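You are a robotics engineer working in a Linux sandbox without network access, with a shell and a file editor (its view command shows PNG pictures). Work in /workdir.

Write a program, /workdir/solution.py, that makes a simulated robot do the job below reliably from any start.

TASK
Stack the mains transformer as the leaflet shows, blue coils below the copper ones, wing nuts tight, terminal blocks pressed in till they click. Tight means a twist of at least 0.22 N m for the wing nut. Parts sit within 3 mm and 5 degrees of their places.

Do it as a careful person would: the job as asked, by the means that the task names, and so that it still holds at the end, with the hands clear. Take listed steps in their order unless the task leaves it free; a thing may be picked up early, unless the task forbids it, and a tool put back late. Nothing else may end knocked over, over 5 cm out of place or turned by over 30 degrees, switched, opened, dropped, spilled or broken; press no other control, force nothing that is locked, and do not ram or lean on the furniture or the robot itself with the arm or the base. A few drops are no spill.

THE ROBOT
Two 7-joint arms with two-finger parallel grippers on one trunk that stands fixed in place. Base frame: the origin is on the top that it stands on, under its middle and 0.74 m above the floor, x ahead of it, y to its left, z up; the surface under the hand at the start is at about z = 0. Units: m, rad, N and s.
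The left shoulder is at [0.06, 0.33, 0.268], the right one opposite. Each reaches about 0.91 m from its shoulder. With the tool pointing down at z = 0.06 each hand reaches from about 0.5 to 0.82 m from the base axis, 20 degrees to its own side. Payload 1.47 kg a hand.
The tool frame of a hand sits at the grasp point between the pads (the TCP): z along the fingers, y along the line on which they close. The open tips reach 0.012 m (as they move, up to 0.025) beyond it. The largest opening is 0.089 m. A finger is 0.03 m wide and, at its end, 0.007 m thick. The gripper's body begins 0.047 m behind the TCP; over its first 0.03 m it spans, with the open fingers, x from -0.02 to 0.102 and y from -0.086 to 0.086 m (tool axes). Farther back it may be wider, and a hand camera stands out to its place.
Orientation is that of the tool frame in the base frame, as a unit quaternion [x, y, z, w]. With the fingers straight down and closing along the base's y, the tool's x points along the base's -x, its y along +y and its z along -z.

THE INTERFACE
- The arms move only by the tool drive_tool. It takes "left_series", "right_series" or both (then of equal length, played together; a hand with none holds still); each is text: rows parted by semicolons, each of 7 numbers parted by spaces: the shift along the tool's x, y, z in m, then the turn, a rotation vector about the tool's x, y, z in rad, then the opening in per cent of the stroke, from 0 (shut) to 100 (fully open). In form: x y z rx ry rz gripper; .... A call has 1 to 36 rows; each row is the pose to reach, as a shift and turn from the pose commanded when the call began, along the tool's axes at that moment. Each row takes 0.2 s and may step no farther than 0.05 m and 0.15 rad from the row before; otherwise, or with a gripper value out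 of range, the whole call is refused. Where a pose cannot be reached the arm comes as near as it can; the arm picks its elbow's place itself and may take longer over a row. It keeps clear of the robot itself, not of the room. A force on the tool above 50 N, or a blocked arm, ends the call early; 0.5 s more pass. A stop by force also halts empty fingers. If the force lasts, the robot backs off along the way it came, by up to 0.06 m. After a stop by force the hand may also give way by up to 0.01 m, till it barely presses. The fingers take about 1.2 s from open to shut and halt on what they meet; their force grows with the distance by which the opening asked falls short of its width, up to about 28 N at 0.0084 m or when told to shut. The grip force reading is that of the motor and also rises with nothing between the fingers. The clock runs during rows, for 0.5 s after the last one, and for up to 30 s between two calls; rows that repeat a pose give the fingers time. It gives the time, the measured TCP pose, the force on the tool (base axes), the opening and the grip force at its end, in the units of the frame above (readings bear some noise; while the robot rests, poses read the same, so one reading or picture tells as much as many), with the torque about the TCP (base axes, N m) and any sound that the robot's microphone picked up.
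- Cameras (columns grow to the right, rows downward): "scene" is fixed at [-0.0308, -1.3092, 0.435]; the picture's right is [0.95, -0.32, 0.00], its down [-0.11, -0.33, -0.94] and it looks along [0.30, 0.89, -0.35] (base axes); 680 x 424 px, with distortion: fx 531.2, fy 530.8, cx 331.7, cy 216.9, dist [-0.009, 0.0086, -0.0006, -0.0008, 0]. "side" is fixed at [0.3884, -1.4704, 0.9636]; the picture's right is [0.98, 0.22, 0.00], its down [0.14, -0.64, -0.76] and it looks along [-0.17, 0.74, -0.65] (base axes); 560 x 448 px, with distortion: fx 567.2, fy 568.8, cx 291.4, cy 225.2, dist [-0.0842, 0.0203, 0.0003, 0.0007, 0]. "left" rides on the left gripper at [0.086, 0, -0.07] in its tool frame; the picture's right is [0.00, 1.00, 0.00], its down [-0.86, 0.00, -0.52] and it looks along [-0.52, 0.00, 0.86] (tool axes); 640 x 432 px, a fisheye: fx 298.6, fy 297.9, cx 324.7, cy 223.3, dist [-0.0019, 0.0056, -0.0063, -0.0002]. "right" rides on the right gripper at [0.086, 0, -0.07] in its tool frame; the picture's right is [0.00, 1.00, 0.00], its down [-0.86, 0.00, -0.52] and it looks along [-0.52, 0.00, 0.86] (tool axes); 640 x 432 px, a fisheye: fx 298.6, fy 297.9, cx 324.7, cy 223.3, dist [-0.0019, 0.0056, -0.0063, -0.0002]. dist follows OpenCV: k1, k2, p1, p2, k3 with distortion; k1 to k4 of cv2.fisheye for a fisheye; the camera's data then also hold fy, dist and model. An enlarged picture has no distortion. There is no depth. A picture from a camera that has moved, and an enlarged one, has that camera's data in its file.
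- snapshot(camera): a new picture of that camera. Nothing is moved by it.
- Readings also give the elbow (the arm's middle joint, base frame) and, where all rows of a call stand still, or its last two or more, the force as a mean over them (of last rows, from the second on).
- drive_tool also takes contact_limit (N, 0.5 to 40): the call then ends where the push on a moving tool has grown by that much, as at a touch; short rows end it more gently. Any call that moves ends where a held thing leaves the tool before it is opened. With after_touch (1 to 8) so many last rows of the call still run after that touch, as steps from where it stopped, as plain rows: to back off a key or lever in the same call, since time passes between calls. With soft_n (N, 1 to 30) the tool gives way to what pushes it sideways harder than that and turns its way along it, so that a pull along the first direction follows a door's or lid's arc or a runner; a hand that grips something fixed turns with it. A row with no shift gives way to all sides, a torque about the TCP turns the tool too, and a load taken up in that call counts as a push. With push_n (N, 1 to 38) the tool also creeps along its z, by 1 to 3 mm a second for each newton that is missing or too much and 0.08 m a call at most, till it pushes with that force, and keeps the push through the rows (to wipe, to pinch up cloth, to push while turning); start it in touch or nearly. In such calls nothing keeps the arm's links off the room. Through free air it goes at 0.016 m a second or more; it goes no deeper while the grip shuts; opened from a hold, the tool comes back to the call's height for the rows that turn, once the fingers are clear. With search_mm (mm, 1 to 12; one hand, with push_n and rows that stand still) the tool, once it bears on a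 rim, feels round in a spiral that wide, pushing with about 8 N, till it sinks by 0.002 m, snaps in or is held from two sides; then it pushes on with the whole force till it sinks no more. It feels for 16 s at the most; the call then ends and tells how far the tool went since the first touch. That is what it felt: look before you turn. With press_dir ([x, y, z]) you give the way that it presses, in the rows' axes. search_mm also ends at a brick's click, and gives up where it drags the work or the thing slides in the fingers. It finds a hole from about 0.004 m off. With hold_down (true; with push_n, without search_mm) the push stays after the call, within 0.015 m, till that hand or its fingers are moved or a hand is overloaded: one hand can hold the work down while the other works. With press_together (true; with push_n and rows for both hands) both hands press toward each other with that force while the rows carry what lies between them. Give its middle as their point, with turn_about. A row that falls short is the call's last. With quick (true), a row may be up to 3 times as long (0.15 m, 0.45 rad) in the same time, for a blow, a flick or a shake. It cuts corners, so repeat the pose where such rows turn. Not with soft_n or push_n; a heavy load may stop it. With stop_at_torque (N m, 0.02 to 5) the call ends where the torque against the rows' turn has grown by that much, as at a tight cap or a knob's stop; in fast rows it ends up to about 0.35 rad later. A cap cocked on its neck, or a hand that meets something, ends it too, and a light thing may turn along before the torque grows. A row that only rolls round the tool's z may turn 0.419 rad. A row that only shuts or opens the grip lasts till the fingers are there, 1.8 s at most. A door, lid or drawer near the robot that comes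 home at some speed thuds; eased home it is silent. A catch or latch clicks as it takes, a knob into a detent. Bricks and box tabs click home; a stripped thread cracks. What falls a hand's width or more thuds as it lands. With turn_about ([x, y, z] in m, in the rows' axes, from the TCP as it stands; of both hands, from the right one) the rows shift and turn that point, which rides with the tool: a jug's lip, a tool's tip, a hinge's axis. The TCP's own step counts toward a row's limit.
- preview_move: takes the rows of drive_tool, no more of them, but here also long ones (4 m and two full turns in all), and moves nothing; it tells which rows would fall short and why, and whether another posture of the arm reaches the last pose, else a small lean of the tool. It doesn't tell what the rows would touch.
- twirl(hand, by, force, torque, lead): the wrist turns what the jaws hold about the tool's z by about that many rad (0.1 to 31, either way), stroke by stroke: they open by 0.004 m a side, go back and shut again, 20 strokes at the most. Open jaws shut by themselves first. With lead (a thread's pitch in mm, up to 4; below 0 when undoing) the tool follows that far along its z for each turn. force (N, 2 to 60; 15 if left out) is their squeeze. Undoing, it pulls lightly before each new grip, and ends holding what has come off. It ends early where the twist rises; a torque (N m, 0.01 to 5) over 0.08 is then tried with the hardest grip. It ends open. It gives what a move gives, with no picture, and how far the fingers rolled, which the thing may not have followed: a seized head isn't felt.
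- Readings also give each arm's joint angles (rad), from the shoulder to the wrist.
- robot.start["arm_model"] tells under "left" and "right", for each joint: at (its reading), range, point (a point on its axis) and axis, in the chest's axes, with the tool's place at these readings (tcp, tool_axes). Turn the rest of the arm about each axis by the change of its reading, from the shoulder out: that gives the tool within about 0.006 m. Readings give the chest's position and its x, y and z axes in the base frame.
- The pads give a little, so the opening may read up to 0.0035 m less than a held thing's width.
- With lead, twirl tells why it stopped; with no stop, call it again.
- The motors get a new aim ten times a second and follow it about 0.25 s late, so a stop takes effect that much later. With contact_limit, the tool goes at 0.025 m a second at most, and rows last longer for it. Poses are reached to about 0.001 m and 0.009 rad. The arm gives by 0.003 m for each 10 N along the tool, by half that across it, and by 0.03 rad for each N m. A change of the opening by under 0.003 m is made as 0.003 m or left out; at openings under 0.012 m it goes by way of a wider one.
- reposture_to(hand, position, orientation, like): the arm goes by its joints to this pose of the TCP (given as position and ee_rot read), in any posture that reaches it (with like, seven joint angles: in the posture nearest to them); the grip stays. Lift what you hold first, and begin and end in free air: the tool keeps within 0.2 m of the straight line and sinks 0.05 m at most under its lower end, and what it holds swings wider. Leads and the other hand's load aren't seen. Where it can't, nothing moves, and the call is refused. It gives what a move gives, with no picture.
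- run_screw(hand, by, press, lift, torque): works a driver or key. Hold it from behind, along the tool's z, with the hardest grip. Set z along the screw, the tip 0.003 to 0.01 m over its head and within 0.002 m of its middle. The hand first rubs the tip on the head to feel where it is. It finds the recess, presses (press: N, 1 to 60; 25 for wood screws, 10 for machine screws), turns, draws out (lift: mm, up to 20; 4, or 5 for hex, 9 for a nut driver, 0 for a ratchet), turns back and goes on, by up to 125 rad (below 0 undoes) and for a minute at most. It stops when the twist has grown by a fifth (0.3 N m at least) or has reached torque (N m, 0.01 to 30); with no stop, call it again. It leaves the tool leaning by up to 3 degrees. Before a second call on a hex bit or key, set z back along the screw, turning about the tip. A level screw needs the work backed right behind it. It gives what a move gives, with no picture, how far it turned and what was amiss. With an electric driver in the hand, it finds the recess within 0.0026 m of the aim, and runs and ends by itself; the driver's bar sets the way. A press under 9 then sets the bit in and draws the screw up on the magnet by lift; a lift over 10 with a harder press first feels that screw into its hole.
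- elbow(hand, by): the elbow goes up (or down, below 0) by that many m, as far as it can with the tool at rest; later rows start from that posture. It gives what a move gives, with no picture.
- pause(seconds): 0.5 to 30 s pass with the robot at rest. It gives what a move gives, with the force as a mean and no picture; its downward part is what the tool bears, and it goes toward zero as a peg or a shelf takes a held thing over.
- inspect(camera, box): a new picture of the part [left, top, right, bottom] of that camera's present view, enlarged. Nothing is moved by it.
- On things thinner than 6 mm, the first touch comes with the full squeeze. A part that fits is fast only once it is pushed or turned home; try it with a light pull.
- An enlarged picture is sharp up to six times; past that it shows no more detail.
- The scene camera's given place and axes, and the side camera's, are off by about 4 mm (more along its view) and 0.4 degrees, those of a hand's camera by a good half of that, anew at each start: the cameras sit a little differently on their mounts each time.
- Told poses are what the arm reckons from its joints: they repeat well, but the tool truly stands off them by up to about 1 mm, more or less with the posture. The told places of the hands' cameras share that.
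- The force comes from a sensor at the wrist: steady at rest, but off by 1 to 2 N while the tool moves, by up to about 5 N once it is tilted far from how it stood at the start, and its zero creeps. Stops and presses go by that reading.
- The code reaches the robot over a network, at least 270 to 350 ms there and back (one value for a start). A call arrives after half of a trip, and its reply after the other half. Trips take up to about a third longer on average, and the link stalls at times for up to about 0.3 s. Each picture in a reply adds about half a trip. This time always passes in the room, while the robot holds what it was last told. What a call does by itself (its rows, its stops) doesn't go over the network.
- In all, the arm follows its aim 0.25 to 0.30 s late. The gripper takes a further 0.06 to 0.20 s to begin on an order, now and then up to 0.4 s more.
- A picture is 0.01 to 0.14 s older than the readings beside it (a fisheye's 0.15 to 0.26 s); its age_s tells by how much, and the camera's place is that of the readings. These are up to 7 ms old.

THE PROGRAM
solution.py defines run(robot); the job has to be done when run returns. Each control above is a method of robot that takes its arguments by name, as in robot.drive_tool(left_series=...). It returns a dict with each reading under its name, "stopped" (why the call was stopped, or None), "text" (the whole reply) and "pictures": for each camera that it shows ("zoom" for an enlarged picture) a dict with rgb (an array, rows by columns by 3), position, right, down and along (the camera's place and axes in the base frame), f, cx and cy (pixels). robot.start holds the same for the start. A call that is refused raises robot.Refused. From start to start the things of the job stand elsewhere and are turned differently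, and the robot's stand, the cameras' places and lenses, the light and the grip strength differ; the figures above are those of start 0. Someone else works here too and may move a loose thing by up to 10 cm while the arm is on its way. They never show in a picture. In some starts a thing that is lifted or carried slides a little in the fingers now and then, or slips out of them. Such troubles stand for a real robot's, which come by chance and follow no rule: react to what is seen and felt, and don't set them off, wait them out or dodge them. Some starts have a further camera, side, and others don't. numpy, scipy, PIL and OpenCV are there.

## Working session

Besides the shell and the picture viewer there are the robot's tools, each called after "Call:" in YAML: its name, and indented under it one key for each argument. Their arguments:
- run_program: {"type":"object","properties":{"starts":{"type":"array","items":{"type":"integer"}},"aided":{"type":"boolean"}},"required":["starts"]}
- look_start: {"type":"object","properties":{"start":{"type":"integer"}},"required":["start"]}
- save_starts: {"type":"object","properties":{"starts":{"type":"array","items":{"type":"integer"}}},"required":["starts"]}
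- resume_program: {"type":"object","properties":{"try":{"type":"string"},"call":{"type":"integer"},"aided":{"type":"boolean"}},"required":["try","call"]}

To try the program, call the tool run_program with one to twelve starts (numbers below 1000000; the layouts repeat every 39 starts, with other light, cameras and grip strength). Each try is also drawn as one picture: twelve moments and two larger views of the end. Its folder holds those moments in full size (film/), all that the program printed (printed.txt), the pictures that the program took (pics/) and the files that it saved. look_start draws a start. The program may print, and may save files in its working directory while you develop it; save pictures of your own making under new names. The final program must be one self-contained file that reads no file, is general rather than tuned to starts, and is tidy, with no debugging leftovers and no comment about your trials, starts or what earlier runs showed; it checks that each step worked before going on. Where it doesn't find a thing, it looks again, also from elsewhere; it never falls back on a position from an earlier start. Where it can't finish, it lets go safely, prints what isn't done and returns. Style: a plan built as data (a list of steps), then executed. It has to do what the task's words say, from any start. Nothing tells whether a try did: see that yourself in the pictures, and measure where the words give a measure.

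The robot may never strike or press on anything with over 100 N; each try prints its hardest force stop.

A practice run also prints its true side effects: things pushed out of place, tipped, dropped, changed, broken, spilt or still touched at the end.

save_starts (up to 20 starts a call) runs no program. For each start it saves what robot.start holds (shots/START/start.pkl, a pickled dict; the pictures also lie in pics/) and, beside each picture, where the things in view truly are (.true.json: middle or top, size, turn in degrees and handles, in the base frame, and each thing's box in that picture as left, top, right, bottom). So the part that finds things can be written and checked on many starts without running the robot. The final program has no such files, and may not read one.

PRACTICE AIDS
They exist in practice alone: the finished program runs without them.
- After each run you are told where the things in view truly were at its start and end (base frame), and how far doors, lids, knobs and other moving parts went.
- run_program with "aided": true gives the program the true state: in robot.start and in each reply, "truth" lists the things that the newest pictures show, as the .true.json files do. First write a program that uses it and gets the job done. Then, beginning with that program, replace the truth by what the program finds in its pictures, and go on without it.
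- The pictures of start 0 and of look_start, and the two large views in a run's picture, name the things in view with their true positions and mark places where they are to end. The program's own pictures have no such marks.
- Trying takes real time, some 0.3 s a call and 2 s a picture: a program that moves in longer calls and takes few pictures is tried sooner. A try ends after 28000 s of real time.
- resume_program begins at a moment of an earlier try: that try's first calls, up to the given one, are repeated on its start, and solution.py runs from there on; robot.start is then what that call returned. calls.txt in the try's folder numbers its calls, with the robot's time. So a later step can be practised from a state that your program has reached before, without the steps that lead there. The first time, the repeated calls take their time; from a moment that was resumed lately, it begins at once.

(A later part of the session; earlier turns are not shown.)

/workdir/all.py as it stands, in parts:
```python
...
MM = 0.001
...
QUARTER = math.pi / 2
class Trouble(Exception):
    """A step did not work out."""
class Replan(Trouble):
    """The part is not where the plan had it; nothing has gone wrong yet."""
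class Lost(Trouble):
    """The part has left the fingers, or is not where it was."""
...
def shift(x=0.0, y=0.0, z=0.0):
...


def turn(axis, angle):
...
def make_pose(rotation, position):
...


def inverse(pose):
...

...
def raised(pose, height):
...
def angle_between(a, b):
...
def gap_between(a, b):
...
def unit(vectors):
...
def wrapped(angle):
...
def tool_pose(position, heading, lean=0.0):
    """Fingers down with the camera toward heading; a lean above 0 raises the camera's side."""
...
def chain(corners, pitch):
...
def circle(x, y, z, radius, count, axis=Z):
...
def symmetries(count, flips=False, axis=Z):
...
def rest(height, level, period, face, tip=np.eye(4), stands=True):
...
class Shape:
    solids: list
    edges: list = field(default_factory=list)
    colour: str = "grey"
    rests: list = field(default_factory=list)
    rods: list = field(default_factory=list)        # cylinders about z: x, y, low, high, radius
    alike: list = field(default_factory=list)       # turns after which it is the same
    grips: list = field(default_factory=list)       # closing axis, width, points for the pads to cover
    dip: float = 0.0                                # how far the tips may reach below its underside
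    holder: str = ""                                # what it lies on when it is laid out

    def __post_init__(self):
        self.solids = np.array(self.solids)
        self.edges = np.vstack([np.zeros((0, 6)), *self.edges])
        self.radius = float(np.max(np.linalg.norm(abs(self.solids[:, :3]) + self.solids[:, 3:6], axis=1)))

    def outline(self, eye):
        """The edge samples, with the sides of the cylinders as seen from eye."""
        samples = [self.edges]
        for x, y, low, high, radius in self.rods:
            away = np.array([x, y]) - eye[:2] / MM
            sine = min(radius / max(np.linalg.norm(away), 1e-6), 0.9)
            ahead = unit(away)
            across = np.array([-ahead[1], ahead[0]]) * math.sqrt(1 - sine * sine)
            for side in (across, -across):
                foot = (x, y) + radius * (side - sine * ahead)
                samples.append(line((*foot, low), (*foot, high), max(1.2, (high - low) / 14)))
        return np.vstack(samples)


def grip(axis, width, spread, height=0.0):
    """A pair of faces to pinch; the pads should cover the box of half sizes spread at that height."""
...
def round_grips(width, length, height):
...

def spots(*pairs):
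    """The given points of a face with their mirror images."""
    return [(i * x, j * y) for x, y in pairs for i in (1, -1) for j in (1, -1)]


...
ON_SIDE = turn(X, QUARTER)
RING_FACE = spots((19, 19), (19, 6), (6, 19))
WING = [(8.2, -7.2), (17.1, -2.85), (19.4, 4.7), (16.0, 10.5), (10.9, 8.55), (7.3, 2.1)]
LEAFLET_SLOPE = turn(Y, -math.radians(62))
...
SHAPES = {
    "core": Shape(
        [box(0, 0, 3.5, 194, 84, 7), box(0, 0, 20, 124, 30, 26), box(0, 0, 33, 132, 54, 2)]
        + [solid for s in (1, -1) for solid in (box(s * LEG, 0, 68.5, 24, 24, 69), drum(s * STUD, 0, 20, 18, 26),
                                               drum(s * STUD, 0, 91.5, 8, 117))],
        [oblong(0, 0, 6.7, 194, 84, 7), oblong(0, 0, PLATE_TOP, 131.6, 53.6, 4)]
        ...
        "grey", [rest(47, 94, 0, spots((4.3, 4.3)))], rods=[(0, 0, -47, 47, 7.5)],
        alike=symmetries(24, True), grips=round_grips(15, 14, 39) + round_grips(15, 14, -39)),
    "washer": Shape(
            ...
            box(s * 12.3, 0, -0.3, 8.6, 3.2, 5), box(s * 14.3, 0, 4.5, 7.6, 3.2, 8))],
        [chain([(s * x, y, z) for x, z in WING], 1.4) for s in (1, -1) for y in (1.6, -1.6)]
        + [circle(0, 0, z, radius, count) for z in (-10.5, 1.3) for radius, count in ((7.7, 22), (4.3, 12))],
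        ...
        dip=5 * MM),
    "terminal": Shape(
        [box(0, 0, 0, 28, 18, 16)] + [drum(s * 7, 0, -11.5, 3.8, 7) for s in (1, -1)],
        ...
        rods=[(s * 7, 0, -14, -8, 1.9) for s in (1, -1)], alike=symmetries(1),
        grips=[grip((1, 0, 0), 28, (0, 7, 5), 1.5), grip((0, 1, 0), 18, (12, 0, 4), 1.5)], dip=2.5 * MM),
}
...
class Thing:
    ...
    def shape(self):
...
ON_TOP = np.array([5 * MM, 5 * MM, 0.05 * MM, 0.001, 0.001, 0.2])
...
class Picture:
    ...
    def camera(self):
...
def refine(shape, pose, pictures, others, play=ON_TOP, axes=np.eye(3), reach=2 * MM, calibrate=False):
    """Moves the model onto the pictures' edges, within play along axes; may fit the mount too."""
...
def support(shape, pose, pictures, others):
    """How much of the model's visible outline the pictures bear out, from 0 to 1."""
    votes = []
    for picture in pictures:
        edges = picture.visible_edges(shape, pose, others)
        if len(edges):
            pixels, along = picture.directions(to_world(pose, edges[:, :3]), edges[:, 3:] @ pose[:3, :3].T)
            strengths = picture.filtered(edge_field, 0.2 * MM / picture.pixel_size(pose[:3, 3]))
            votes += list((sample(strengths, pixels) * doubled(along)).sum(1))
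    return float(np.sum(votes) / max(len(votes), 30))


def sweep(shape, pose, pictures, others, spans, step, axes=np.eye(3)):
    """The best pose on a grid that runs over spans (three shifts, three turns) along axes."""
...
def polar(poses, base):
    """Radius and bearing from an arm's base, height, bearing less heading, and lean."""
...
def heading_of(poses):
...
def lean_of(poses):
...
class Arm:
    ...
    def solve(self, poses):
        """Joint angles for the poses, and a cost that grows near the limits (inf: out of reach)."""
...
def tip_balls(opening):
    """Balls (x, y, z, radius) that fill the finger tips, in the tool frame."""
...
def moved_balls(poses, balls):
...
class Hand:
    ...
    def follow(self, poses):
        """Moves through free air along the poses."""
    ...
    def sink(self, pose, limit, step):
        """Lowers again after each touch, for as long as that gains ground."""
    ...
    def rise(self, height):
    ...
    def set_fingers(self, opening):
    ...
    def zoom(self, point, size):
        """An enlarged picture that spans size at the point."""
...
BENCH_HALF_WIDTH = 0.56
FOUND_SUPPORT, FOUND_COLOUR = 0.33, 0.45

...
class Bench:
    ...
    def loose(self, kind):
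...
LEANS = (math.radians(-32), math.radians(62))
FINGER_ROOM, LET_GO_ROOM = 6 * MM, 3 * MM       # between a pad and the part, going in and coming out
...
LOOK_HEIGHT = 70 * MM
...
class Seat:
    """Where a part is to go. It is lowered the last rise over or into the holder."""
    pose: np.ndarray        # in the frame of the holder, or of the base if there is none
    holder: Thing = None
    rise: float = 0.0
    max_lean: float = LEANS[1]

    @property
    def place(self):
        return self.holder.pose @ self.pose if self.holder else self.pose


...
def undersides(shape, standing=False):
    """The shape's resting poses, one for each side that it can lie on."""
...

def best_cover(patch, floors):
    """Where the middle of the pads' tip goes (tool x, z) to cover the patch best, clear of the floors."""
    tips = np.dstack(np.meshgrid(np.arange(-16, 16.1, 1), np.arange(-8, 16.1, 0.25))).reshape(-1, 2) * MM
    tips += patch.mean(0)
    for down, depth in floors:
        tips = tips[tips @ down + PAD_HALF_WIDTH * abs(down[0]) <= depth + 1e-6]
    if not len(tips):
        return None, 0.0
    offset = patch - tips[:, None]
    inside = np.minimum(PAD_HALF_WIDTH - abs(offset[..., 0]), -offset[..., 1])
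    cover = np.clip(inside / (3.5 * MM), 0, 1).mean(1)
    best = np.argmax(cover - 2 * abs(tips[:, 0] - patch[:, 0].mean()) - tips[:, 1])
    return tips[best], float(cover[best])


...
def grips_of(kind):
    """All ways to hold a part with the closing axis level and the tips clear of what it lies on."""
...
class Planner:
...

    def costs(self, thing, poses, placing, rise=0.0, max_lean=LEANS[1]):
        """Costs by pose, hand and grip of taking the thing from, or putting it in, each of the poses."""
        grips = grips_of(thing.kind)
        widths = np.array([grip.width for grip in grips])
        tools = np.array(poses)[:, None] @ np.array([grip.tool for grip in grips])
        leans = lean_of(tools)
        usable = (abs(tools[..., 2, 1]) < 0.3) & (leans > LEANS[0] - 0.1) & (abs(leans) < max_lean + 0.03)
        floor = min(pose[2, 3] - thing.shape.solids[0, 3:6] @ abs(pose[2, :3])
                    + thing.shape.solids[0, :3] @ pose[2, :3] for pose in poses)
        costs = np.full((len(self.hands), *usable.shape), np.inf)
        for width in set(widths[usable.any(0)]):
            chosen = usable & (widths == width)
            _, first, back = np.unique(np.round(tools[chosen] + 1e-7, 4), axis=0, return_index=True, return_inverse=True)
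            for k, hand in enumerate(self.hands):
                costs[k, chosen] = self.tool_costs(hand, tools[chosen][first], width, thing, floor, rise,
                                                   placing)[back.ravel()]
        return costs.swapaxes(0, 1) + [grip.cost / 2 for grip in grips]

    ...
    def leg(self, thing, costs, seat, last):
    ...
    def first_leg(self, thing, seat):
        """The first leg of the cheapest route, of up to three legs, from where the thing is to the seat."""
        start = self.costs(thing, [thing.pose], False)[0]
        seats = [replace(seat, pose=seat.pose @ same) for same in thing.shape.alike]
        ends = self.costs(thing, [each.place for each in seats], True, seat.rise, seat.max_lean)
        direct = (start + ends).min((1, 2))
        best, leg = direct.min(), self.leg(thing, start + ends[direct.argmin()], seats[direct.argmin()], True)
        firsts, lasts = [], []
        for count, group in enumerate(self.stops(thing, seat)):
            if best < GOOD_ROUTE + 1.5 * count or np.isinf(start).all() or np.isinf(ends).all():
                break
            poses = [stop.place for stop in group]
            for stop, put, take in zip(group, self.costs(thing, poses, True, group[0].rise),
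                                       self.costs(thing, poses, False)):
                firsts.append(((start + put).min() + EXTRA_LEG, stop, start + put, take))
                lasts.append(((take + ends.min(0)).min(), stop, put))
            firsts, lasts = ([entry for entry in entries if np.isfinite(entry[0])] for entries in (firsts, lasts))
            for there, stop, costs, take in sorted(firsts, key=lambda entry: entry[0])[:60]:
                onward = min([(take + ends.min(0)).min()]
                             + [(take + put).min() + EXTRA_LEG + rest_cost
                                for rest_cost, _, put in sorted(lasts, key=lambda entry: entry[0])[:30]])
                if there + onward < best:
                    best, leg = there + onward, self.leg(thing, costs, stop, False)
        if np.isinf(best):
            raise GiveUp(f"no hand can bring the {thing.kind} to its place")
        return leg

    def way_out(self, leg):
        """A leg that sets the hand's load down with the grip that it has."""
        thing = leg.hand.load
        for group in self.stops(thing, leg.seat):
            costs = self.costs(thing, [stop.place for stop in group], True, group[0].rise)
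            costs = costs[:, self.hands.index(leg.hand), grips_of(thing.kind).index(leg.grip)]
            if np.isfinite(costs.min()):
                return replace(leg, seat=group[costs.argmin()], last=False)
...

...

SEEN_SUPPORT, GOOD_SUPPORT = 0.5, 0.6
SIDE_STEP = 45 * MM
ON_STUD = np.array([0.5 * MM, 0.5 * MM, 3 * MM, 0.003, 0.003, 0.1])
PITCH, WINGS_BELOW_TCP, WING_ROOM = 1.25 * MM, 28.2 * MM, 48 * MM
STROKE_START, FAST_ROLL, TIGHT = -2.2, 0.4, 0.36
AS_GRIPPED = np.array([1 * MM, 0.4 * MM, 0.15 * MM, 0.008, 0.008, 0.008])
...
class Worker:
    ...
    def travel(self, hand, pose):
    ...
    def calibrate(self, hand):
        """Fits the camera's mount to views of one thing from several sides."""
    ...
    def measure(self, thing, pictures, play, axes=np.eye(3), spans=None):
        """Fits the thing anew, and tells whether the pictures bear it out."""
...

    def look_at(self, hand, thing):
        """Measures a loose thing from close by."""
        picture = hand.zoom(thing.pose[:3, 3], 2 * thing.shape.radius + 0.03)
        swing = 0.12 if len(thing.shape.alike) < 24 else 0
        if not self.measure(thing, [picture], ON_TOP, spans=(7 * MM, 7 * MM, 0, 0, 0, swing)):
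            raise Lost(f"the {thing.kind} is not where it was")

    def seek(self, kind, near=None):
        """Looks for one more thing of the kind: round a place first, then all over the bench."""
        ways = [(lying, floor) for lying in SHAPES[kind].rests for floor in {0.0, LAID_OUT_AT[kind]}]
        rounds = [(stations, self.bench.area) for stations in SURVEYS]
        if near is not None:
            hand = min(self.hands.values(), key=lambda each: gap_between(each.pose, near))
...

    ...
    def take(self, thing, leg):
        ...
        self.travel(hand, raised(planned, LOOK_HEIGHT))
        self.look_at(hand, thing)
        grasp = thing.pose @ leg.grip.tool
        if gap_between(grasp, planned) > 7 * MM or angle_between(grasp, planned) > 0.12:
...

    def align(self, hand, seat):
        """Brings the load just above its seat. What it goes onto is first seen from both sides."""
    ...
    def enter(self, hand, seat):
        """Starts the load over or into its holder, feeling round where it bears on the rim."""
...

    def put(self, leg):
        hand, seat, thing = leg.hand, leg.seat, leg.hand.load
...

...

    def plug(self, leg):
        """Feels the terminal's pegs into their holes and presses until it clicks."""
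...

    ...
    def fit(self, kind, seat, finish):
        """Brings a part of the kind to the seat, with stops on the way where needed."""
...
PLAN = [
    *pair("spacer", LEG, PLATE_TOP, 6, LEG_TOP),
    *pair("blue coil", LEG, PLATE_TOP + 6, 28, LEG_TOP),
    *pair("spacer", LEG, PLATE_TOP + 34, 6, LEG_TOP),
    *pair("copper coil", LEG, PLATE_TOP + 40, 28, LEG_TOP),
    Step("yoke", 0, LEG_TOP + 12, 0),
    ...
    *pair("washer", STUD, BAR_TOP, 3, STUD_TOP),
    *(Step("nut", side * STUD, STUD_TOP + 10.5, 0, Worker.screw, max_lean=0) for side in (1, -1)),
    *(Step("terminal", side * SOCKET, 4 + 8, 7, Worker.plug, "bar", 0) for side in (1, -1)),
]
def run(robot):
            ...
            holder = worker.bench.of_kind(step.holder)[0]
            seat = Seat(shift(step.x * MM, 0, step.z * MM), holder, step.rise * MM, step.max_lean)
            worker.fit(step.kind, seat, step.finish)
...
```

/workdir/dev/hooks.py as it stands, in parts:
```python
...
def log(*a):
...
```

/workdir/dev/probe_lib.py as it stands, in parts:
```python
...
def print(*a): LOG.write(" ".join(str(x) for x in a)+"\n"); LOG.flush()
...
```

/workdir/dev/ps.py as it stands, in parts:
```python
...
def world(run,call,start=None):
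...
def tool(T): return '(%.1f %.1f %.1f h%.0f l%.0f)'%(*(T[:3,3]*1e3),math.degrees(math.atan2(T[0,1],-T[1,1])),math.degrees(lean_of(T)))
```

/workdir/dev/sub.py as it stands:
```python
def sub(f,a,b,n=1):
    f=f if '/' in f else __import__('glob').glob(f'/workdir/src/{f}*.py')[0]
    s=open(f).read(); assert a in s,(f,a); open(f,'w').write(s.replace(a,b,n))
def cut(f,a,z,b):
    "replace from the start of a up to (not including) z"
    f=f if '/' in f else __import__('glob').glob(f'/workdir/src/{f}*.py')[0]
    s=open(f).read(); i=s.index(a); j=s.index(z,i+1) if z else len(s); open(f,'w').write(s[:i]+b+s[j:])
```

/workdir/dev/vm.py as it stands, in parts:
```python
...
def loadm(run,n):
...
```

View /workdir/pics/m1.png

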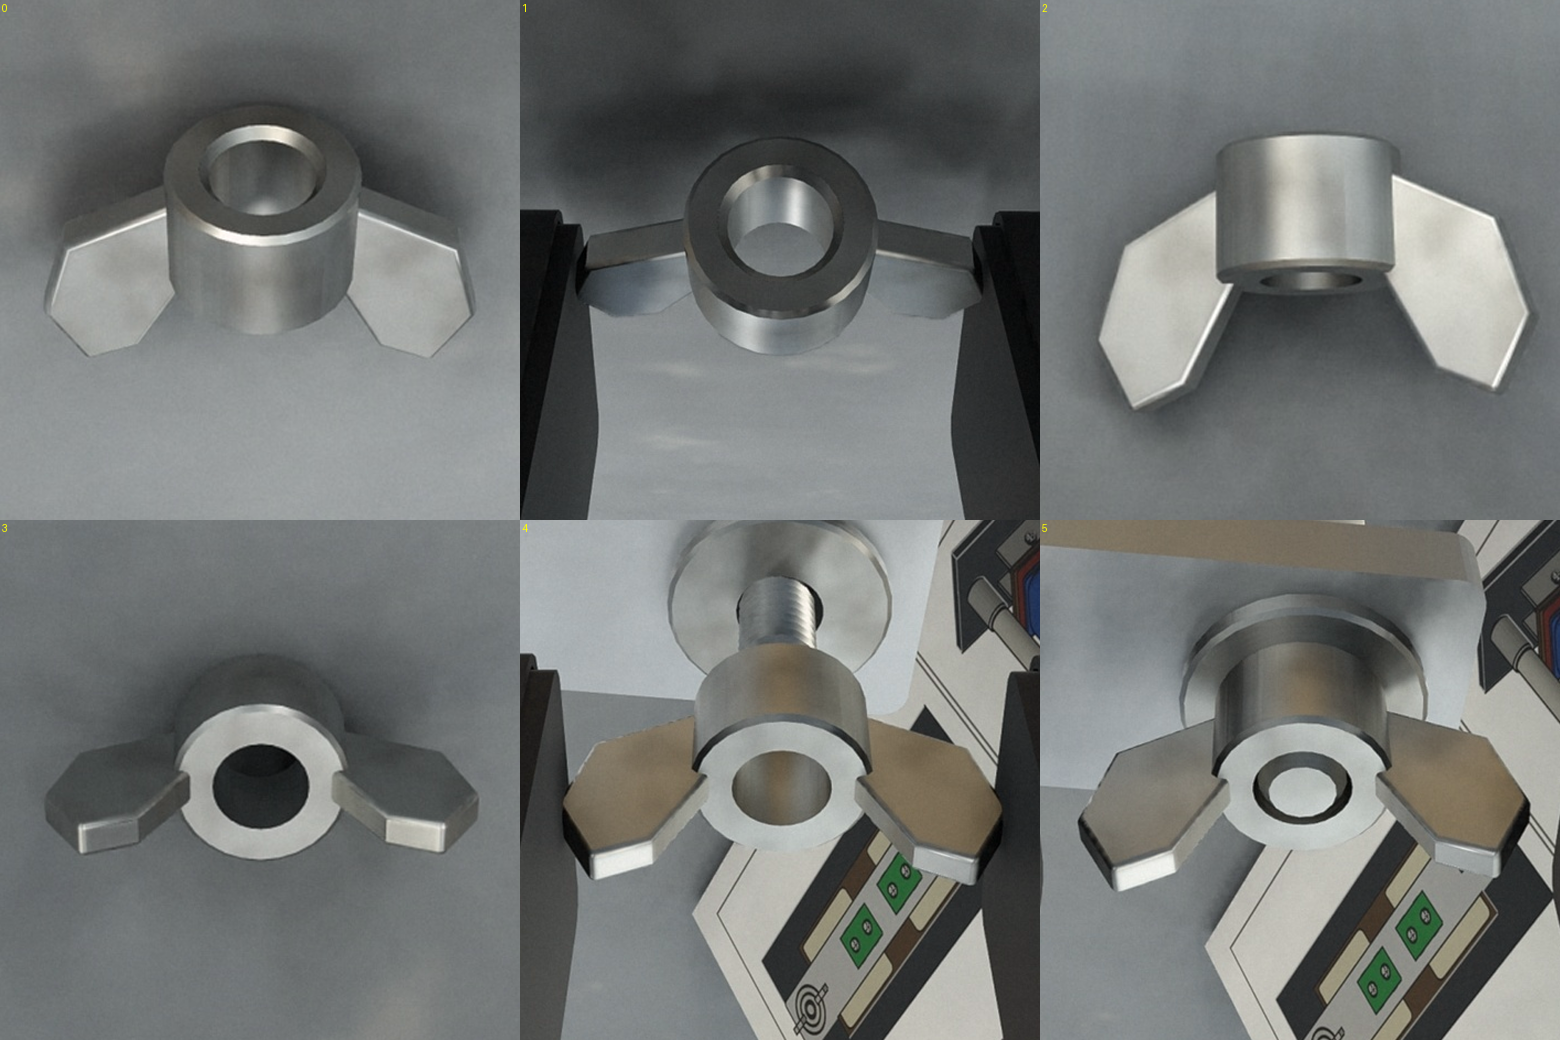

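```bash
cd /workdir/dev; cat > t9.py <<'E'
from vm import *
S=SHAPES['nut']
def model(p):
    R,zb,rb,ri,zs,zt,rt,rti,th=p[:9];W=p[9:].reshape(-1,2)
    return replace(S,solids=S.solids,rods=[(0,0,zs,zt-.5,R)],edges=[chain([(s*x,y,z) for x,z in W],1.4) for s in(1,-1) for y in(th,-th)]+[circle(0,0,zb,rb,22),circle(0,0,zb,ri,14),circle(0,0,zs,R,22),circle(0,0,zt,rt,22),circle(0,0,zt,rti,14)])
V=[]
for r,n in((27,1),(27,2),(27,4),(27,10),(27,11),(27,12),(27,14),(27,17),(20,1),(20,3),(20,4),(20,8),(20,17),(16,6)):
    d,pics,oth=loadm(r,n);p=pics[0];q=d['after']
    if (r,n) in((27,12),(27,14),(27,17)):
        c=[sweep(S,q@turn(Z,a),pics,oth,(5e-3,5e-3,0,0,0,.1),1e-3) for a in(.34,-.34)];q=max(c,key=lambda t:support(S,t,pics,oth))
    V.append([pics,oth,q])
PL=np.array([2e-3,2e-3,2e-3,.05,.05,.05])
def refit(p):
    sh=model(p)
    for v in V: v[2]=refine(sh,v[2],v[0],v[1],PL,reach=1*MM)
def sc(p):
    sh=model(p);return np.array([support(sh,q,pics,oth) for pics,oth,q in V])
p=np.r_[8,-10.5,7.4,5,-9.9,1.3,7.4,4.3,1.5,np.ravel(WING)]
print(np.array([support(S,refine(S,q,pics,oth,PL,reach=1*MM),pics,oth) for pics,oth,q in V]))
for st in(.3,.2,.15,.1,.1,.05):
    refit(p);c=sc(p).mean()
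    for i in range(len(p)):
        if i==1: continue
        for s in(1,-1):
            while True:
                q=p.copy();q[i]+=s*st;e=sc(q).mean()
                if e>c:p,c=q,e
                else:break
    print(p,c)
refit(p);print(sc(p))
for v in V[5:8]: print(v[2][:3,3]*1e3,np.degrees(np.arcsin(v[2][2,:3])))
E
time python3 t9.py
```

```text
[0.54 0.52 0.44 0.66 0.63 0.55 0.5  0.66 0.6  0.69 0.67 0.69 0.69 0.54]
[  8.   -10.5    7.7    5.3   -9.9    0.7    7.7    4.3    1.5    8.2   -7.2   16.5   -2.85  19.1    5.    16.    10.5   11.2    8.85   7.3    2.1 ] 0.6383142498297769
[  8.   -10.5    7.7    5.3   -9.9    0.7    7.9    4.3    1.5    8.2   -7.2   16.5   -2.85  18.9    5.    16.    10.3   11.2    8.65   7.3    2.1 ] 0.6535676802358249
[  8.   -10.5    7.55   5.3   -9.75   0.55   7.9    4.3    1.5    8.35  -7.2   16.5   -2.85  18.75   5.    16.    10.3   11.2    8.65   7.45   2.25] 0.6591487670479784
[  8.   -10.5    7.55   5.2   -9.75   0.65   7.8    4.3    1.5    8.15  -7.2   16.5   -2.85  18.55   4.9   15.9   10.3   11.1    8.55   7.45   2.25] 0.6695079296751257
[  8.   -10.5    7.55   5.2   -9.75   0.55   7.8    4.3    1.5    7.95  -7.2   16.5   -2.85  18.45   4.8   15.9   10.3   11.1    8.55   7.55   2.55] 0.675818695357589
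[  7.95 -10.5    7.55   5.2   -9.65   0.6    7.8    4.3    1.5    7.9   -7.15  16.5   -2.85  18.45   4.8   15.85  10.25  11.05   8.5    7.65   2.7 ] 0.6790184264646693
[0.66 0.68 0.59 0.76 0.78 0.63 0.57 0.68 0.6  0.72 0.73 0.74 0.67 0.69]
[ 483.01 -392.93    9.89] [18.28 71.71 -0.64]
[ 482.38 -393.23   11.34] [17.84 72.07 -1.69]
[ 481.34 -392.84    6.85] [ 8.45 78.45 -7.82]
real	0m23.222s
user	0m22.976s
sys	0m0.296s
```

```bash
cd /workdir/dev; python3 - <<'E'
from sub import *
f='/workdir/dev/t9.py'
cut(f,'    V.append([pics,oth,q])','def sc','''        q=refine(S,q,pics,oth,np.array([3e-3,3e-3,1e-5,.1,.1,.1]),reach=1.5*MM)
    if (r,n) in((27,2),(27,4),(27,10),(27,11),(20,3)): q=d['before']
    if (r,n)==(20,4): d0,p0,_=loadm(20,3);q=p.tool@inverse(p0[0].tool)@d0['before']
    if (r,n) in((20,8),(20,17)): continue
    s=unit(q[:3,3]-p.camera[:3,3]);a=unit(np.cross(p.tool[:3,1],s))
    V.append([pics,oth,q,np.stack([a,np.cross(s,a),s],1)])
PL=np.array([2e-3,2e-3,1e-5,.02,.02,.02])
def refit(p):
    sh=model(p)
    for v in V: v[2]=refine(sh,v[2],v[0],v[1],PL,v[3],reach=1*MM)
''')
sub(f,"for pics,oth,q in V])\np=","for pics,oth,q,ax in V])\np=")
cut(f,"print(np.array([support(S","for st in","")
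E
python3 t9.py
```

```text
[  8.   -10.5    7.7    5.3   -9.9    0.7    7.4    4.3    1.5    8.5   -7.2   16.5   -2.85  19.1    5.    16.    10.5   11.2    8.55   7.6    2.4 ] 0.6239737606217316
[  8.   -10.5    7.7    5.3   -9.9    0.7    7.4    4.3    1.5    8.5   -7.4   16.7   -2.85  18.9    5.2   16.    10.5   11.2    8.55   7.6    2.2 ] 0.6501192669147322
[  8.15 -10.5    7.7    5.3   -9.75   0.7    7.4    4.3    1.5    8.2   -7.55  16.85  -2.85  18.9    5.05  16.    10.35  11.2    8.55   7.6    2.2 ] 0.6603267632187863
[  8.15 -10.5    7.8    5.3   -9.85   0.8    7.4    4.3    1.5    8.    -7.65  16.85  -2.85  18.9    5.05  16.    10.35  11.2    8.55   7.7    2.2 ] 0.6680939120736639
[  8.15 -10.5    7.8    5.3   -9.85   0.8    7.4    4.3    1.5    8.    -7.65  16.85  -2.85  18.9    5.05  16.    10.25  11.2    8.55   7.7    2.2 ] 0.6703170511860689
[  8.15 -10.5    7.8    5.35  -9.85   0.8    7.4    4.3    1.5    8.    -7.7   16.9   -2.85  18.9    5.    15.95  10.3   11.2    8.55   7.75   2.2 ] 0.6720293348145813
[0.66 0.7  0.61 0.76 0.78 0.63 0.6  0.7  0.53 0.72 0.72 0.66]
[ 480.36 -392.92    8.08] [18.31 71.69  0.16]
[ 480.52 -393.29    7.97] [18.23 71.76 -0.66]
[ 480.91 -392.42    7.94] [11.16 78.13 -3.99]
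```

```bash
cd /workdir/dev; python3 - <<'E'
from sub import *
sub('b','WING = [(8.2, -7.2), (17.1, -2.85), (19.4, 4.7), (16.0, 10.5), (10.9, 8.55), (7.3, 2.1)]','''WING = [(8.0, -7.65), (16.9, -2.85), (18.95, 5.0), (16.0, 10.3), (11.2, 8.55), (7.7, 2.2)]
WING_DOWN = math.radians(18.3)      # a nut on its side rolls this far, onto a wing''')
cut('b','''        [chain([(s * x, y, z)''','''    "terminal": Shape''','''        [chain([(s * x, y, z) for x, z in WING], 1.4) for s in (1, -1) for y in (1.5, -1.5)]
        + [circle(0, 0, z, radius, round(2.8 * radius))
           for z, radius in ((-10.5, 7.7), (-10.5, 5.3), (-9.85, 8.05), (0.8, 7.4), (0.8, 4.3))],
        "grey", [rest(8, 9.6, 2 * math.pi, [(s * 14, -y) for s in (1, -1) for y in (0, 5)], ON_SIDE @ turn(Z, roll),
                      stands=bool(roll)) for roll in (0, WING_DOWN, -WING_DOWN)]
        + [rest(10.5, 11.8, math.pi, spots((4, 4)))],
        rods=[(0, 0, -9.85, 0.3, 8.05)], alike=symmetries(2), dip=5 * MM, crisp=0.7,
        grips=[wing_tips(roll) for roll in (0, WING_DOWN, -WING_DOWN)]),
''')
sub('b','''def spots(''','''def wing_tips(roll):
    """A pinch on a nut's wing tips, with the closing axis at an angle to the wings."""
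    tips = np.array(list(itertools.product((19, -19), (-1.5, 0, 1.5), (3.5, 5, 6.5)))) * MM
    return turn(Z, roll)[:3, X], 38.8 * MM * math.cos(roll) + 2.6 * MM * abs(math.sin(roll)), tips


def spots(''')
sub('b','''    holder: str = ""                                # what it lies on when it is laid out
''','''    holder: str = ""                                # what it lies on when it is laid out
    crisp: float = 0.85                             # how much of its outline shows in a good picture
''')
sub('b',"grips=[grip((1, 0, 0), 28, (0, 7, 5), 1.5), grip((0, 1, 0), 18, (12, 0, 4), 1.5)], dip=2.5 * MM),","grips=[grip((1, 0, 0), 28, (0, 7, 5), 1.5), grip((0, 1, 0), 18, (12, 0, 4), 1.5)], dip=2.5 * MM, crisp=0.75),")
sub('b',"grips=round_grips(15, 14, 39) + round_grips(15, 14, -39)),","grips=round_grips(15, 14, 39) + round_grips(15, 14, -39), crisp=0.75),")
sub('c','return float(np.sum(votes) / max(len(votes), 30))','return float(np.sum(votes) / max(len(votes), 30)) / shape.crisp')
sub('c','''bear out, from 0 to 1."""''','''bear out; about 1 for a good fit."""''')
sub('e','FOUND_SUPPORT, FOUND_COLOUR = 0.33, 0.45','FOUND_SUPPORT, FOUND_COLOUR = 0.4, 0.45')
sub('g','SEEN_SUPPORT, GOOD_SUPPORT = 0.5, 0.6','SEEN_SUPPORT, GOOD_SUPPORT = 0.6, 0.8')
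# leans
sub('f','    max_lean: float = LEANS[1]','    leans: tuple = LEANS')
sub('f','rise=0.0, max_lean=LEANS[1]','rise=0.0, allowed=LEANS')
sub('f','(leans > LEANS[0] - 0.1) & (abs(leans) < max_lean + 0.03)','(leans > allowed[0] - 0.03) & (leans < allowed[1] + 0.03)')
sub('f','(abs(tools[..., 2, 1]) < 0.3)','(abs(tools[..., 2, 1]) < 0.12)')
sub('f','seat.rise, seat.max_lean','seat.rise, seat.leans')
sub('h','    max_lean: float = LEANS[1]','    leans: tuple = LEANS')
sub('h','STUD_TOP + 10.5, 0, Worker.screw, max_lean=0)','STUD_TOP + 6.3, 4.2, Worker.screw, leans=(LEANS[0], QUARTER))')
sub('h','Worker.plug, "bar", 0)','Worker.plug, "bar", (0, 0))')
sub('h','step.max_lean','step.leans')
cut('g','    def look_at','    def seek','''    def look_at(self, hand, thing):
        """Measures a thing that lies free from close by, and tells whether it is there. It may have rolled."""
        picture = hand.zoom(thing.pose[:3, 3], 2 * thing.shape.radius + 0.03)
        spans = (7 * MM, 7 * MM, 0, 0, 0, 0.12 if len(thing.shape.alike) < 24 else 0)
        fits = []
        for thing.pose in rolled_poses(thing):
            self.measure(thing, [picture], ON_TOP, spans=spans)
            fits.append((thing.score, thing.pose))
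        thing.score, thing.pose = max(fits, key=lambda fit: fit[0])
        return thing.score > SEEN_SUPPORT

''')
sub('g','''        self.look_at(hand, thing)
''','''        if not self.look_at(hand, thing):
            raise Lost(f"the {thing.kind} is not where it was")
''')
sub('f','def best_cover','''def rolled_poses(thing):
    """The thing's pose, and those in its neighbouring rests."""
    poses = [thing.pose]
    for side in undersides(thing.shape):
        up = thing.pose[:3, :3] @ side[2, :3]
        if 0.1 < math.acos(min(up[Z], 1)) < 0.7:
            tipped = Rotation.align_vectors([(0, 0, 1)], [up])[0].as_matrix()
            poses.append(make_pose(tipped @ thing.pose[:3, :3], thing.pose[:3, 3]))
    return poses


def best_cover''')
cut('g','    def put(','    def plug','''    def put(self, leg, slack=None):
        """Lowers the load into its seat. It may be let go slack above it, where the finger tips touch first."""
        hand, seat, thing = leg.hand, leg.seat, leg.hand.load
        self.align(hand, seat)
        tool = self.enter(hand, seat) if seat.rise > 6 * MM else seat.place @ inverse(hand.in_hand)
        if seat.rise > 12 * MM:
            hand.sink(raised(tool, 5 * MM), 7, 4 * MM)
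        short = hand.sink(raised(tool, -1.5 * MM), 3, 1 * MM) - 1.5 * MM
        if short > (slack or thing.shape.dip + 3 * MM):
            raise Trouble(f"the {thing.kind} stops short of its seat")
        self.let_go(leg)

    def let_go(self, leg):
        """Opens the fingers and rises, then sees where the part has come to lie."""
        hand, seat, thing = leg.hand, leg.seat, leg.hand.load
        hand.load, thing.pose, thing.sunk = None, seat.place, seat.rise
        hand.set_fingers(leg.grip.width + 2 * LET_GO_ROOM)
        hand.rise(seat.rise + LOOK_HEIGHT / 2)
        hand.set_fingers(leg.grip.width + 4 * FINGER_ROOM)
        if self.look_at(hand, thing) and leg.last and not seat.rise and (
                gap_between(thing.pose, seat.place) > 2 * MM or angle_between(thing.pose, seat.place) > 0.05):
            raise Replan(f"the {thing.kind} sits beside its place")

    def screw(self, leg):
        """Sets the nut on the end of its stud, and runs it down by half turns."""
        nut, axis = leg.hand.load, leg.seat.place[:3, 3]
        self.put(leg, 3 * MM)
        hand = self.planner.turning_hand(leg.seat.place)
        self.calibrate(hand)
        bearing = polar(leg.seat.place, hand.arm.base)[1]
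        hand.asked = WING_ROOM
        self.travel(hand, raised(self.over_wings(nut, axis, bearing), LOOK_HEIGHT / 2))
        if not self.measure_nut(hand, nut) or gap_between(nut.pose, leg.seat.place) > 3 * MM:
            raise Lost("the nut is not on its stud")
        axis = nut.pose[:3, 3]
        for stroke in range(30):
            starting = nut.pose[2, 3] > leg.seat.place[2, 3] - 1.2 * PITCH
            grasp = self.over_wings(nut, axis, bearing)
            hand.follow([shift(*grasp[:3, 3] - hand.aim[:3, 3]) @ hand.aim])
            hand.roll(axis, wrapped(heading_of(hand.aim) - bearing) - wrapped(heading_of(grasp) - bearing), FAST_ROLL)
            hand.set_fingers(0)
            angle = wrapped(heading_of(grasp) - bearing) + STROKE_END
            if starting:
                stopped = hand.roll(axis, angle, FAST_ROLL, push_n=4, stop_at_torque=0.15)
            else:
                stopped = hand.roll(axis, angle, FAST_ROLL, PITCH * angle / (2 * math.pi), stop_at_torque=0.12)
            nut.pose = shift(*axis[:2], hand.pose[2, 3] - WINGS_BELOW_TCP) @ turn(Z, heading_of(hand.pose))
            if stopped:
                break
            force = hand.force
            hand.set_fingers(WING_ROOM)
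            axis = axis + 0.1 * MM * (force - hand.force)
            if starting or stroke % 4 == 0:
                self.measure_nut(hand, nut)
        for _ in range(10):
            if hand.torque[Z] > TIGHT:
                break
            hand.roll(axis, 0.08, 0.04)
        nut.pose = shift(*nut.pose[:3, 3]) @ turn(Z, heading_of(hand.pose))
        hand.set_fingers(WING_ROOM)
        hand.follow([raised(hand.aim, 20 * MM), raised(hand.aim, 20 * MM) @ turn(Z, -QUARTER)])
        self.measure_nut(hand, nut)
        hand.rise(0.03)

    @staticmethod
    def over_wings(nut, axis, bearing):
        """The tool pose for pinching the wings' faces that leaves the wrist most room to turn on."""
        ahead = (math.atan2(nut.pose[1, 0], nut.pose[0, 0]) - bearing + STROKE_END - 0.5) % math.pi + 0.5
        return tool_pose((*axis[:2], nut.pose[2, 3] + WINGS_BELOW_TCP), bearing - STROKE_END + ahead)

    def measure_nut(self, hand, nut):
        return self.measure(nut, [hand.zoom(nut.pose[:3, 3], 0.06)], ON_STUD, spans=(0, 0, 3.6 * MM, 0, 0, 0.3))

''')
sub('g','STROKE_START, FAST_ROLL, TIGHT = -2.2, 0.4, 0.36','STROKE_END, FAST_ROLL, TIGHT = 1.3, 0.4, 0.36')
sub('g','ON_STUD = np.array([0.5 * MM, 0.5 * MM, 3 * MM, 0.003, 0.003, 0.1])','ON_STUD = np.array([0.5 * MM, 0.5 * MM, 3 * MM, 0.01, 0.01, 0.1])')
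sub('f','    def way_out','''    def turning_hand(self, place):
        """The hand that is most at ease pointing straight down on the place."""
        def cost(hand):
            tool = tool_pose(place[:3, 3], polar(place, hand.arm.base)[1])
            return hand.arm.solve(np.array([raised(tool, 0.02), raised(tool, 0.07)]))[1].sum() - 0.5 * hand.calibrated
        return min(self.hands, key=cost)

    def way_out''')
E
cat > t10.py <<'E'
from ps import *
w=world(24,564);b=w.bench
t0=time.time();print(len(grips_of('nut')),time.time()-t0)
for t in b.loose('nut'):
  for roll in (0,WING_DOWN):
    t.pose=t.pose@turn(Z,roll)
    st=PLAN[15];seat=Seat(shift(st.x*MM,0,st.z*MM),b.core,st.rise*MM,st.leans)
    t0=time.time();r=w.planner.first_leg(t,seat);print(r.hand.name,r.grip.width,r.grip.cost,tool(t.pose@r.grip.tool),tool(r.seat.place@r.grip.tool),r.last,time.time()-t0)
E
python3 t10.py
```

```text
226 0.20567893981933594Traceback (most recent call last):
  File "/workdir/dev/t10.py", line 8, in <module>
    t0=time.time();r=w.planner.first_leg(t,seat);print(r.hand.name,r.grip.width,r.grip.cost,tool(t.pose@r.grip.tool),tool(r.seat.place@r.grip.tool),r.last,time.time()-t0)
                     ~~~~~~~~~~~~~~~~~~~^^^^^^^^
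  File "/workdir/all.py", line 1242, in first_leg
    raise GiveUp(f"no hand can bring the {thing.kind} to its place")
off.GiveUp: no hand can bring the nut to its place
```

```bash
cd /workdir/dev; cat > t10.py <<'E'
from ps import *
w=world(24,564);b=w.bench;P=w.planner
t=b.loose('nut')[0];G=grips_of('nut')
st=PLAN[15];seat=Seat(shift(st.x*MM,0,st.z*MM),b.core,st.rise*MM,st.leans)
start=P.costs(t,[t.pose],False)[0]
for h,g in zip(*np.where(np.isfinite(start))): print('pick',h,g,tool(t.pose@G[g].tool),'%.2f %.2f'%(start[h,g],G[g].cost))
poses=[seat.place@turn(Z,k*math.pi/6) for k in range(12)]
e=P.costs(t,poses,True,seat.rise,seat.leans)
seen=set()
for k,h,g in zip(*np.where(np.isfinite(e))):
    T=poses[k]@G[g].tool
    if G[g].width>.0385 and lean_of(T)>0.9 and (h,tool(T)[-9:]) not in seen: seen.add((h,tool(T)[-9:]));print('put',k,h,g,tool(T),'%.2f'%e[k,h,g])
E
python3 t10.py | head -70
```

```text
pick 0 1 (157.9 -481.6 29.5 h-5 l-30) 1.01 0.03
pick 0 65 (157.9 -481.6 29.5 h175 l30) 1.47 0.03
pick 0 67 (163.8 -482.2 28.9 h175 l45) 2.19 0.08
put 0 0 20 (310.8 -215.5 170.4 h110 l60) 1.75
put 0 0 24 (311.5 -217.4 166.0 h110 l75) 2.26
put 0 0 26 (311.9 -218.5 161.1 h110 l90) 2.98
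put 0 0 55 (300.0 -185.2 170.4 h-70 l60) 1.71
put 0 0 59 (299.3 -183.2 166.0 h-70 l75) 2.26
put 0 0 61 (299.0 -182.2 161.1 h-70 l90) 2.85
put 0 1 55 (300.0 -185.2 170.4 h-70 l60) 1.31
put 0 1 59 (299.3 -183.2 166.0 h-70 l75) 1.60
put 1 0 20 (317.6 -210.8 170.4 h140 l60) 1.77
put 1 0 24 (319.2 -212.1 166.0 h140 l75) 2.31
put 1 0 26 (320.1 -212.8 161.2 h140 l90) 2.80
put 1 0 55 (293.2 -189.9 170.4 h-40 l60) 1.79
put 1 0 59 (291.6 -188.6 166.0 h-40 l75) 2.30
put 1 0 61 (290.7 -187.8 161.1 h-40 l90) 3.72
put 1 1 55 (293.2 -189.9 170.4 h-40 l60) 2.74
put 1 1 59 (291.6 -188.6 166.0 h-40 l75) 3.57
put 1 1 61 (290.7 -187.8 161.1 h-40 l90) 4.57
put 2 0 20 (321.2 -203.2 170.4 h170 l60) 2.23
put 2 0 24 (323.3 -203.6 166.0 h170 l75) 2.61
put 2 1 55 (289.6 -197.4 170.4 h-10 l60) 2.89
put 3 1 20 (320.5 -195.0 170.4 h-160 l60) 1.72
put 4 1 20 (315.8 -188.1 170.4 h-130 l60) 1.92
put 4 1 24 (317.2 -186.5 166.0 h-130 l75) 2.41
put 4 1 26 (317.9 -185.7 161.2 h-130 l90) 2.87
put 5 0 20 (308.3 -184.6 170.4 h-100 l60) 2.00
put 5 0 24 (308.7 -182.5 166.0 h-100 l75) 2.44
put 5 0 26 (308.9 -181.4 161.2 h-100 l90) 2.84
put 5 0 55 (302.5 -216.1 170.4 h80 l60) 2.45
put 5 0 59 (302.1 -218.2 166.0 h80 l75) 2.77
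put 5 0 61 (301.9 -219.3 161.1 h80 l90) 3.37
put 5 1 20 (308.3 -184.6 170.4 h-100 l60) 2.40
put 5 1 24 (308.7 -182.5 166.0 h-100 l75) 3.08
put 5 1 26 (308.9 -181.4 161.2 h-100 l90) 3.87
```

```bash
cd /workdir/dev; python3 - <<'E'
from sub import *
sub('b',''', ON_SIDE @ turn(Z, roll),
                      stands=bool(roll)) for roll in''',''', ON_SIDE @ turn(Z, roll))
                 for roll in''')
sub('b','alike=symmetries(2), dip=5 * MM, crisp=0.7,','alike=symmetries(2), spins=True, dip=5 * MM, crisp=0.7,')
sub('b','''    grips: list = field''','''    spins: bool = False                             # whether it fits its seat at any heading
    grips: list = field''')
sub('f','for same in thing.shape.alike]\n        ends','\n                 for same in (symmetries(12) if thing.shape.spins else thing.shape.alike)]\n        ends')
sub('f','same) \n','same)\n')
sub('f','''            for stop, put, take in zip(group, self.costs(thing, poses, True, group[0].rise),
                                       self.costs(thing, poses, False)):''','''            settled = [max(rolled_poses(thing.shape, pose), key=lambda each: abs(each[2, X])) for pose in poses]
            for stop, put, take in zip(group, self.costs(thing, poses, True, group[0].rise),
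                                       self.costs(thing, settled, False)):''')
cut('f','def rolled_poses','def best_cover','''def rolled_poses(shape, pose):
    """The pose, and those of the rests that the thing can roll into from it."""
    poses = [pose]
    for side in undersides(shape):
        up = pose[:3, :3] @ side[2, :3]
        if 0.1 < math.acos(np.clip(up[Z], -1, 1)) < 0.7:
            tipped = Rotation.align_vectors([(0, 0, 1)], [up])[0].as_matrix()
            poses.append(make_pose(tipped @ pose[:3, :3], pose[:3, 3]))
    return poses


''')
sub('g','rolled_poses(thing)','rolled_poses(thing.shape, thing.pose)')
E
cat > t10.py <<'E'
from ps import *
w=world(24,564);b=w.bench
t=b.loose('nut')[0]
st=PLAN[15];seat=Seat(shift(st.x*MM,0,st.z*MM),b.core,st.rise*MM,st.leans)
for k in range(4):
    t0=time.time();r=w.planner.first_leg(t,seat);print(r.hand.name,r.grip.width,r.grip.cost,tool(t.pose@r.grip.tool),tool(r.seat.place@r.grip.tool),r.last,time.time()-t0)
    if r.last:break
    t.pose=max(rolled_poses(t.shape,r.seat.place),key=lambda e:abs(e[2,0]))
E
python3 t10.py
```

```text
Traceback (most recent call last):
  File "/workdir/dev/t10.py", line 6, in <module>
    t0=time.time();r=w.planner.first_leg(t,seat);print(r.hand.name,r.grip.width,r.grip.cost,tool(t.pose@r.grip.tool),tool(r.seat.place@r.grip.tool),r.last,time.time()-t0)
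                     ~~~~~~~~~~~~~~~~~~~^^^^^^^^
  File "/workdir/all.py", line 1245, in first_leg
    raise GiveUp(f"no hand can bring the {thing.kind} to its place")
off.GiveUp: no hand can bring the nut to its place
```

```bash
cd /workdir/dev; cat > t11.py <<'E'
from ps import *
G=grips_of('nut');S=SHAPES['nut']
side=S.rests[1].pose;stand=S.rests[3].pose
for i,g in enumerate(G):
    T=side@g.tool
    if abs(T[2,1])<.05 and -.6<lean_of(T)<1.1:
        low=moved_balls(T,tip_balls(g.width));U=stand@g.tool;lu=moved_balls(U,tip_balls(g.width))
        print(i,'%.1f'%(g.width*1e3),tool(T),'%.2f'%g.cost,'low %.1f'%((low[:,2]-low[:,3]).min()*1e3),tool(U),'low %.1f'%((lu[:,2]-lu[:,3]).min()*1e3))
E
python3 t11.py
```

```text
148 37.7 (0.0 -3.9 24.0 h90 l-30) 0.03 low -4.5 (5.0 15.2 14.4 h72 l-120) low 6.2
149 37.7 (0.0 -4.1 29.6 h90 l-30) 1.06 low 1.1 (6.8 20.5 14.6 h72 l-120) low 6.4
150 37.7 (0.0 -8.3 22.8 h90 l-15) 0.00 low -4.6 (4.6 14.0 18.8 h72 l-105) low 6.7
151 37.7 (-0.0 -10.9 28.4 h90 l-15) 0.99 low 1.1 (6.4 19.3 21.4 h72 l-105) low 9.3
152 37.7 (-0.0 -5.0 21.4 h90 l-0) 0.00 low -3.0 (4.2 12.7 15.5 h72 l-90) low -0.0
153 37.7 (-0.0 -5.0 25.1 h90 l-0) 0.77 low 0.8 (5.4 16.3 15.5 h72 l-90) low -0.0
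154 37.7 (0.0 -1.7 22.8 h90 l15) 0.00 low -4.6 (4.6 14.0 12.2 h72 l-75) low -8.8
155 37.7 (-0.0 0.9 28.4 h90 l15) 0.99 low 1.1 (6.4 19.3 9.6 h72 l-75) low -11.4
156 37.7 (-0.0 -6.1 24.0 h90 l30) 0.03 low -4.5 (5.0 15.2 16.6 h72 l-60) low -8.5
157 37.7 (0.0 -5.9 29.6 h90 l30) 1.06 low 1.1 (6.8 20.5 16.4 h72 l-60) low -8.8
158 37.7 (0.0 -11.8 23.3 h90 l45) 0.05 low -4.4 (4.8 14.5 22.3 h72 l-45) low -5.4
159 37.7 (-0.0 -11.8 29.0 h90 l45) 1.09 low 1.2 (6.6 19.9 22.3 h72 l-45) low -5.4
160 37.7 (0.0 -16.9 20.7 h90 l60) 0.04 low -4.5 (4.0 12.0 27.4 h72 l-30) low -1.0
161 37.7 (0.0 -16.8 26.4 h90 l60) 1.06 low 1.2 (5.8 17.4 27.3 h72 l-30) low -1.1
162 37.7 (-0.0 -19.1 20.8 h90 l60) 0.33 low -4.4 (4.0 12.1 29.6 h72 l-30) low 1.2
163 37.7 (-0.0 -19.2 26.6 h90 l60) 1.14 low 1.4 (5.8 17.7 29.7 h72 l-30) low 1.3
210 37.7 (-0.0 -10.7 23.9 h-90 l-30) 0.38 low -4.5 (5.0 15.1 21.2 h-108 l60) low -4.0
211 37.7 (0.0 -15.2 29.7 h-90 l-30) 1.25 low 1.3 (6.8 20.6 25.7 h-108 l60) low 0.5
212 37.7 (0.0 -16.6 24.0 h-90 l-30) 1.14 low -4.4 (5.0 15.2 27.1 h-108 l60) low 1.9
213 37.7 (0.0 -16.3 29.6 h-90 l-30) 1.26 low 1.2 (6.8 20.5 26.8 h-108 l60) low 1.6
214 37.7 (0.0 -1.7 22.8 h-90 l-15) 0.00 low -4.6 (4.6 14.0 12.2 h-108 l75) low -8.8
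215 37.7 (-0.0 0.9 28.4 h-90 l-15) 0.99 low 1.1 (6.4 19.3 9.6 h-108 l75) low -11.4
216 37.7 (-0.0 -5.0 21.4 h-90 l-0) 0.00 low -3.0 (4.2 12.7 15.5 h-108 l90) low -0.0
217 37.7 (-0.0 -5.0 25.1 h-90 l-0) 0.77 low 0.7 (5.4 16.3 15.5 h-108 l90) low 0.0
218 37.7 (0.0 -8.3 22.8 h-90 l15) 0.00 low -4.6 (4.6 14.0 18.8 h-108 l105) low 6.7
219 37.7 (0.0 -10.9 28.4 h-90 l15) 0.99 low 1.1 (6.4 19.3 21.4 h-108 l105) low 9.3
220 37.7 (0.0 -3.9 24.0 h-90 l30) 0.03 low -4.5 (5.0 15.2 14.4 h-108 l120) low 6.2
221 37.7 (0.0 -4.1 29.6 h-90 l30) 1.06 low 1.1 (6.8 20.5 14.6 h-108 l120) low 6.4
222 37.7 (0.0 1.8 23.3 h-90 l45) 0.05 low -4.4 (4.8 14.5 8.7 h-108 l135) low 4.8
223 37.7 (0.0 1.8 29.0 h-90 l45) 1.09 low 1.2 (6.6 19.9 8.7 h-108 l135) low 4.8
224 37.7 (0.0 6.9 20.7 h-90 l60) 0.04 low -4.5 (4.0 12.0 3.6 h-108 l150) low 4.0
225 37.7 (0.0 6.8 26.4 h-90 l60) 1.06 low 1.2 (5.8 17.4 3.7 h-108 l150) low 4.1
```

```bash
cd /workdir/dev; python3 - <<'E'
from sub import *
cut('f','        floor = min(pose[2, 3] - thing','        costs = np.full','''        floor = floor_of(thing.shape, poses[0])
''')
sub('f','def rolled_poses','''def floor_of(shape, pose):
    """The height of what the thing rests on."""
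    return pose[2, 3] - max(undersides(shape), key=lambda side: side[2, :3] @ pose[2, :3])[2, 3]


def rolled_poses''')
E
python3 t10.py
```

```text
right 0.0388 0.027625096139152205 (157.9 -481.6 29.5 h-5 l-30) (437.9 -279.3 29.5 h60 l-30) False 11.659938335418701
right 0.03765408891802112 0.7747113226545871 (437.5 -280.1 25.1 h-120 l-0) (303.1 -183.3 161.1 h-82 l90) True 7.183373689651489
```

```bash
cd /workdir; python3 build.py hooks 024:564:15; cat > dev/lg.sh <<'E'
#!/bin/bash
# lg.sh RUN [pattern-start]: log without drive lines
grep -h -v -E '\] +\. ' /workdir/runs/$(printf %03d $1)_${2:-*}/log.txt | cut -c1-170
E
chmod +x dev/lg.sh
```

```text
resume /workdir/runs/024_start1/v/state0564.pkl at step 15
1856 lines
```

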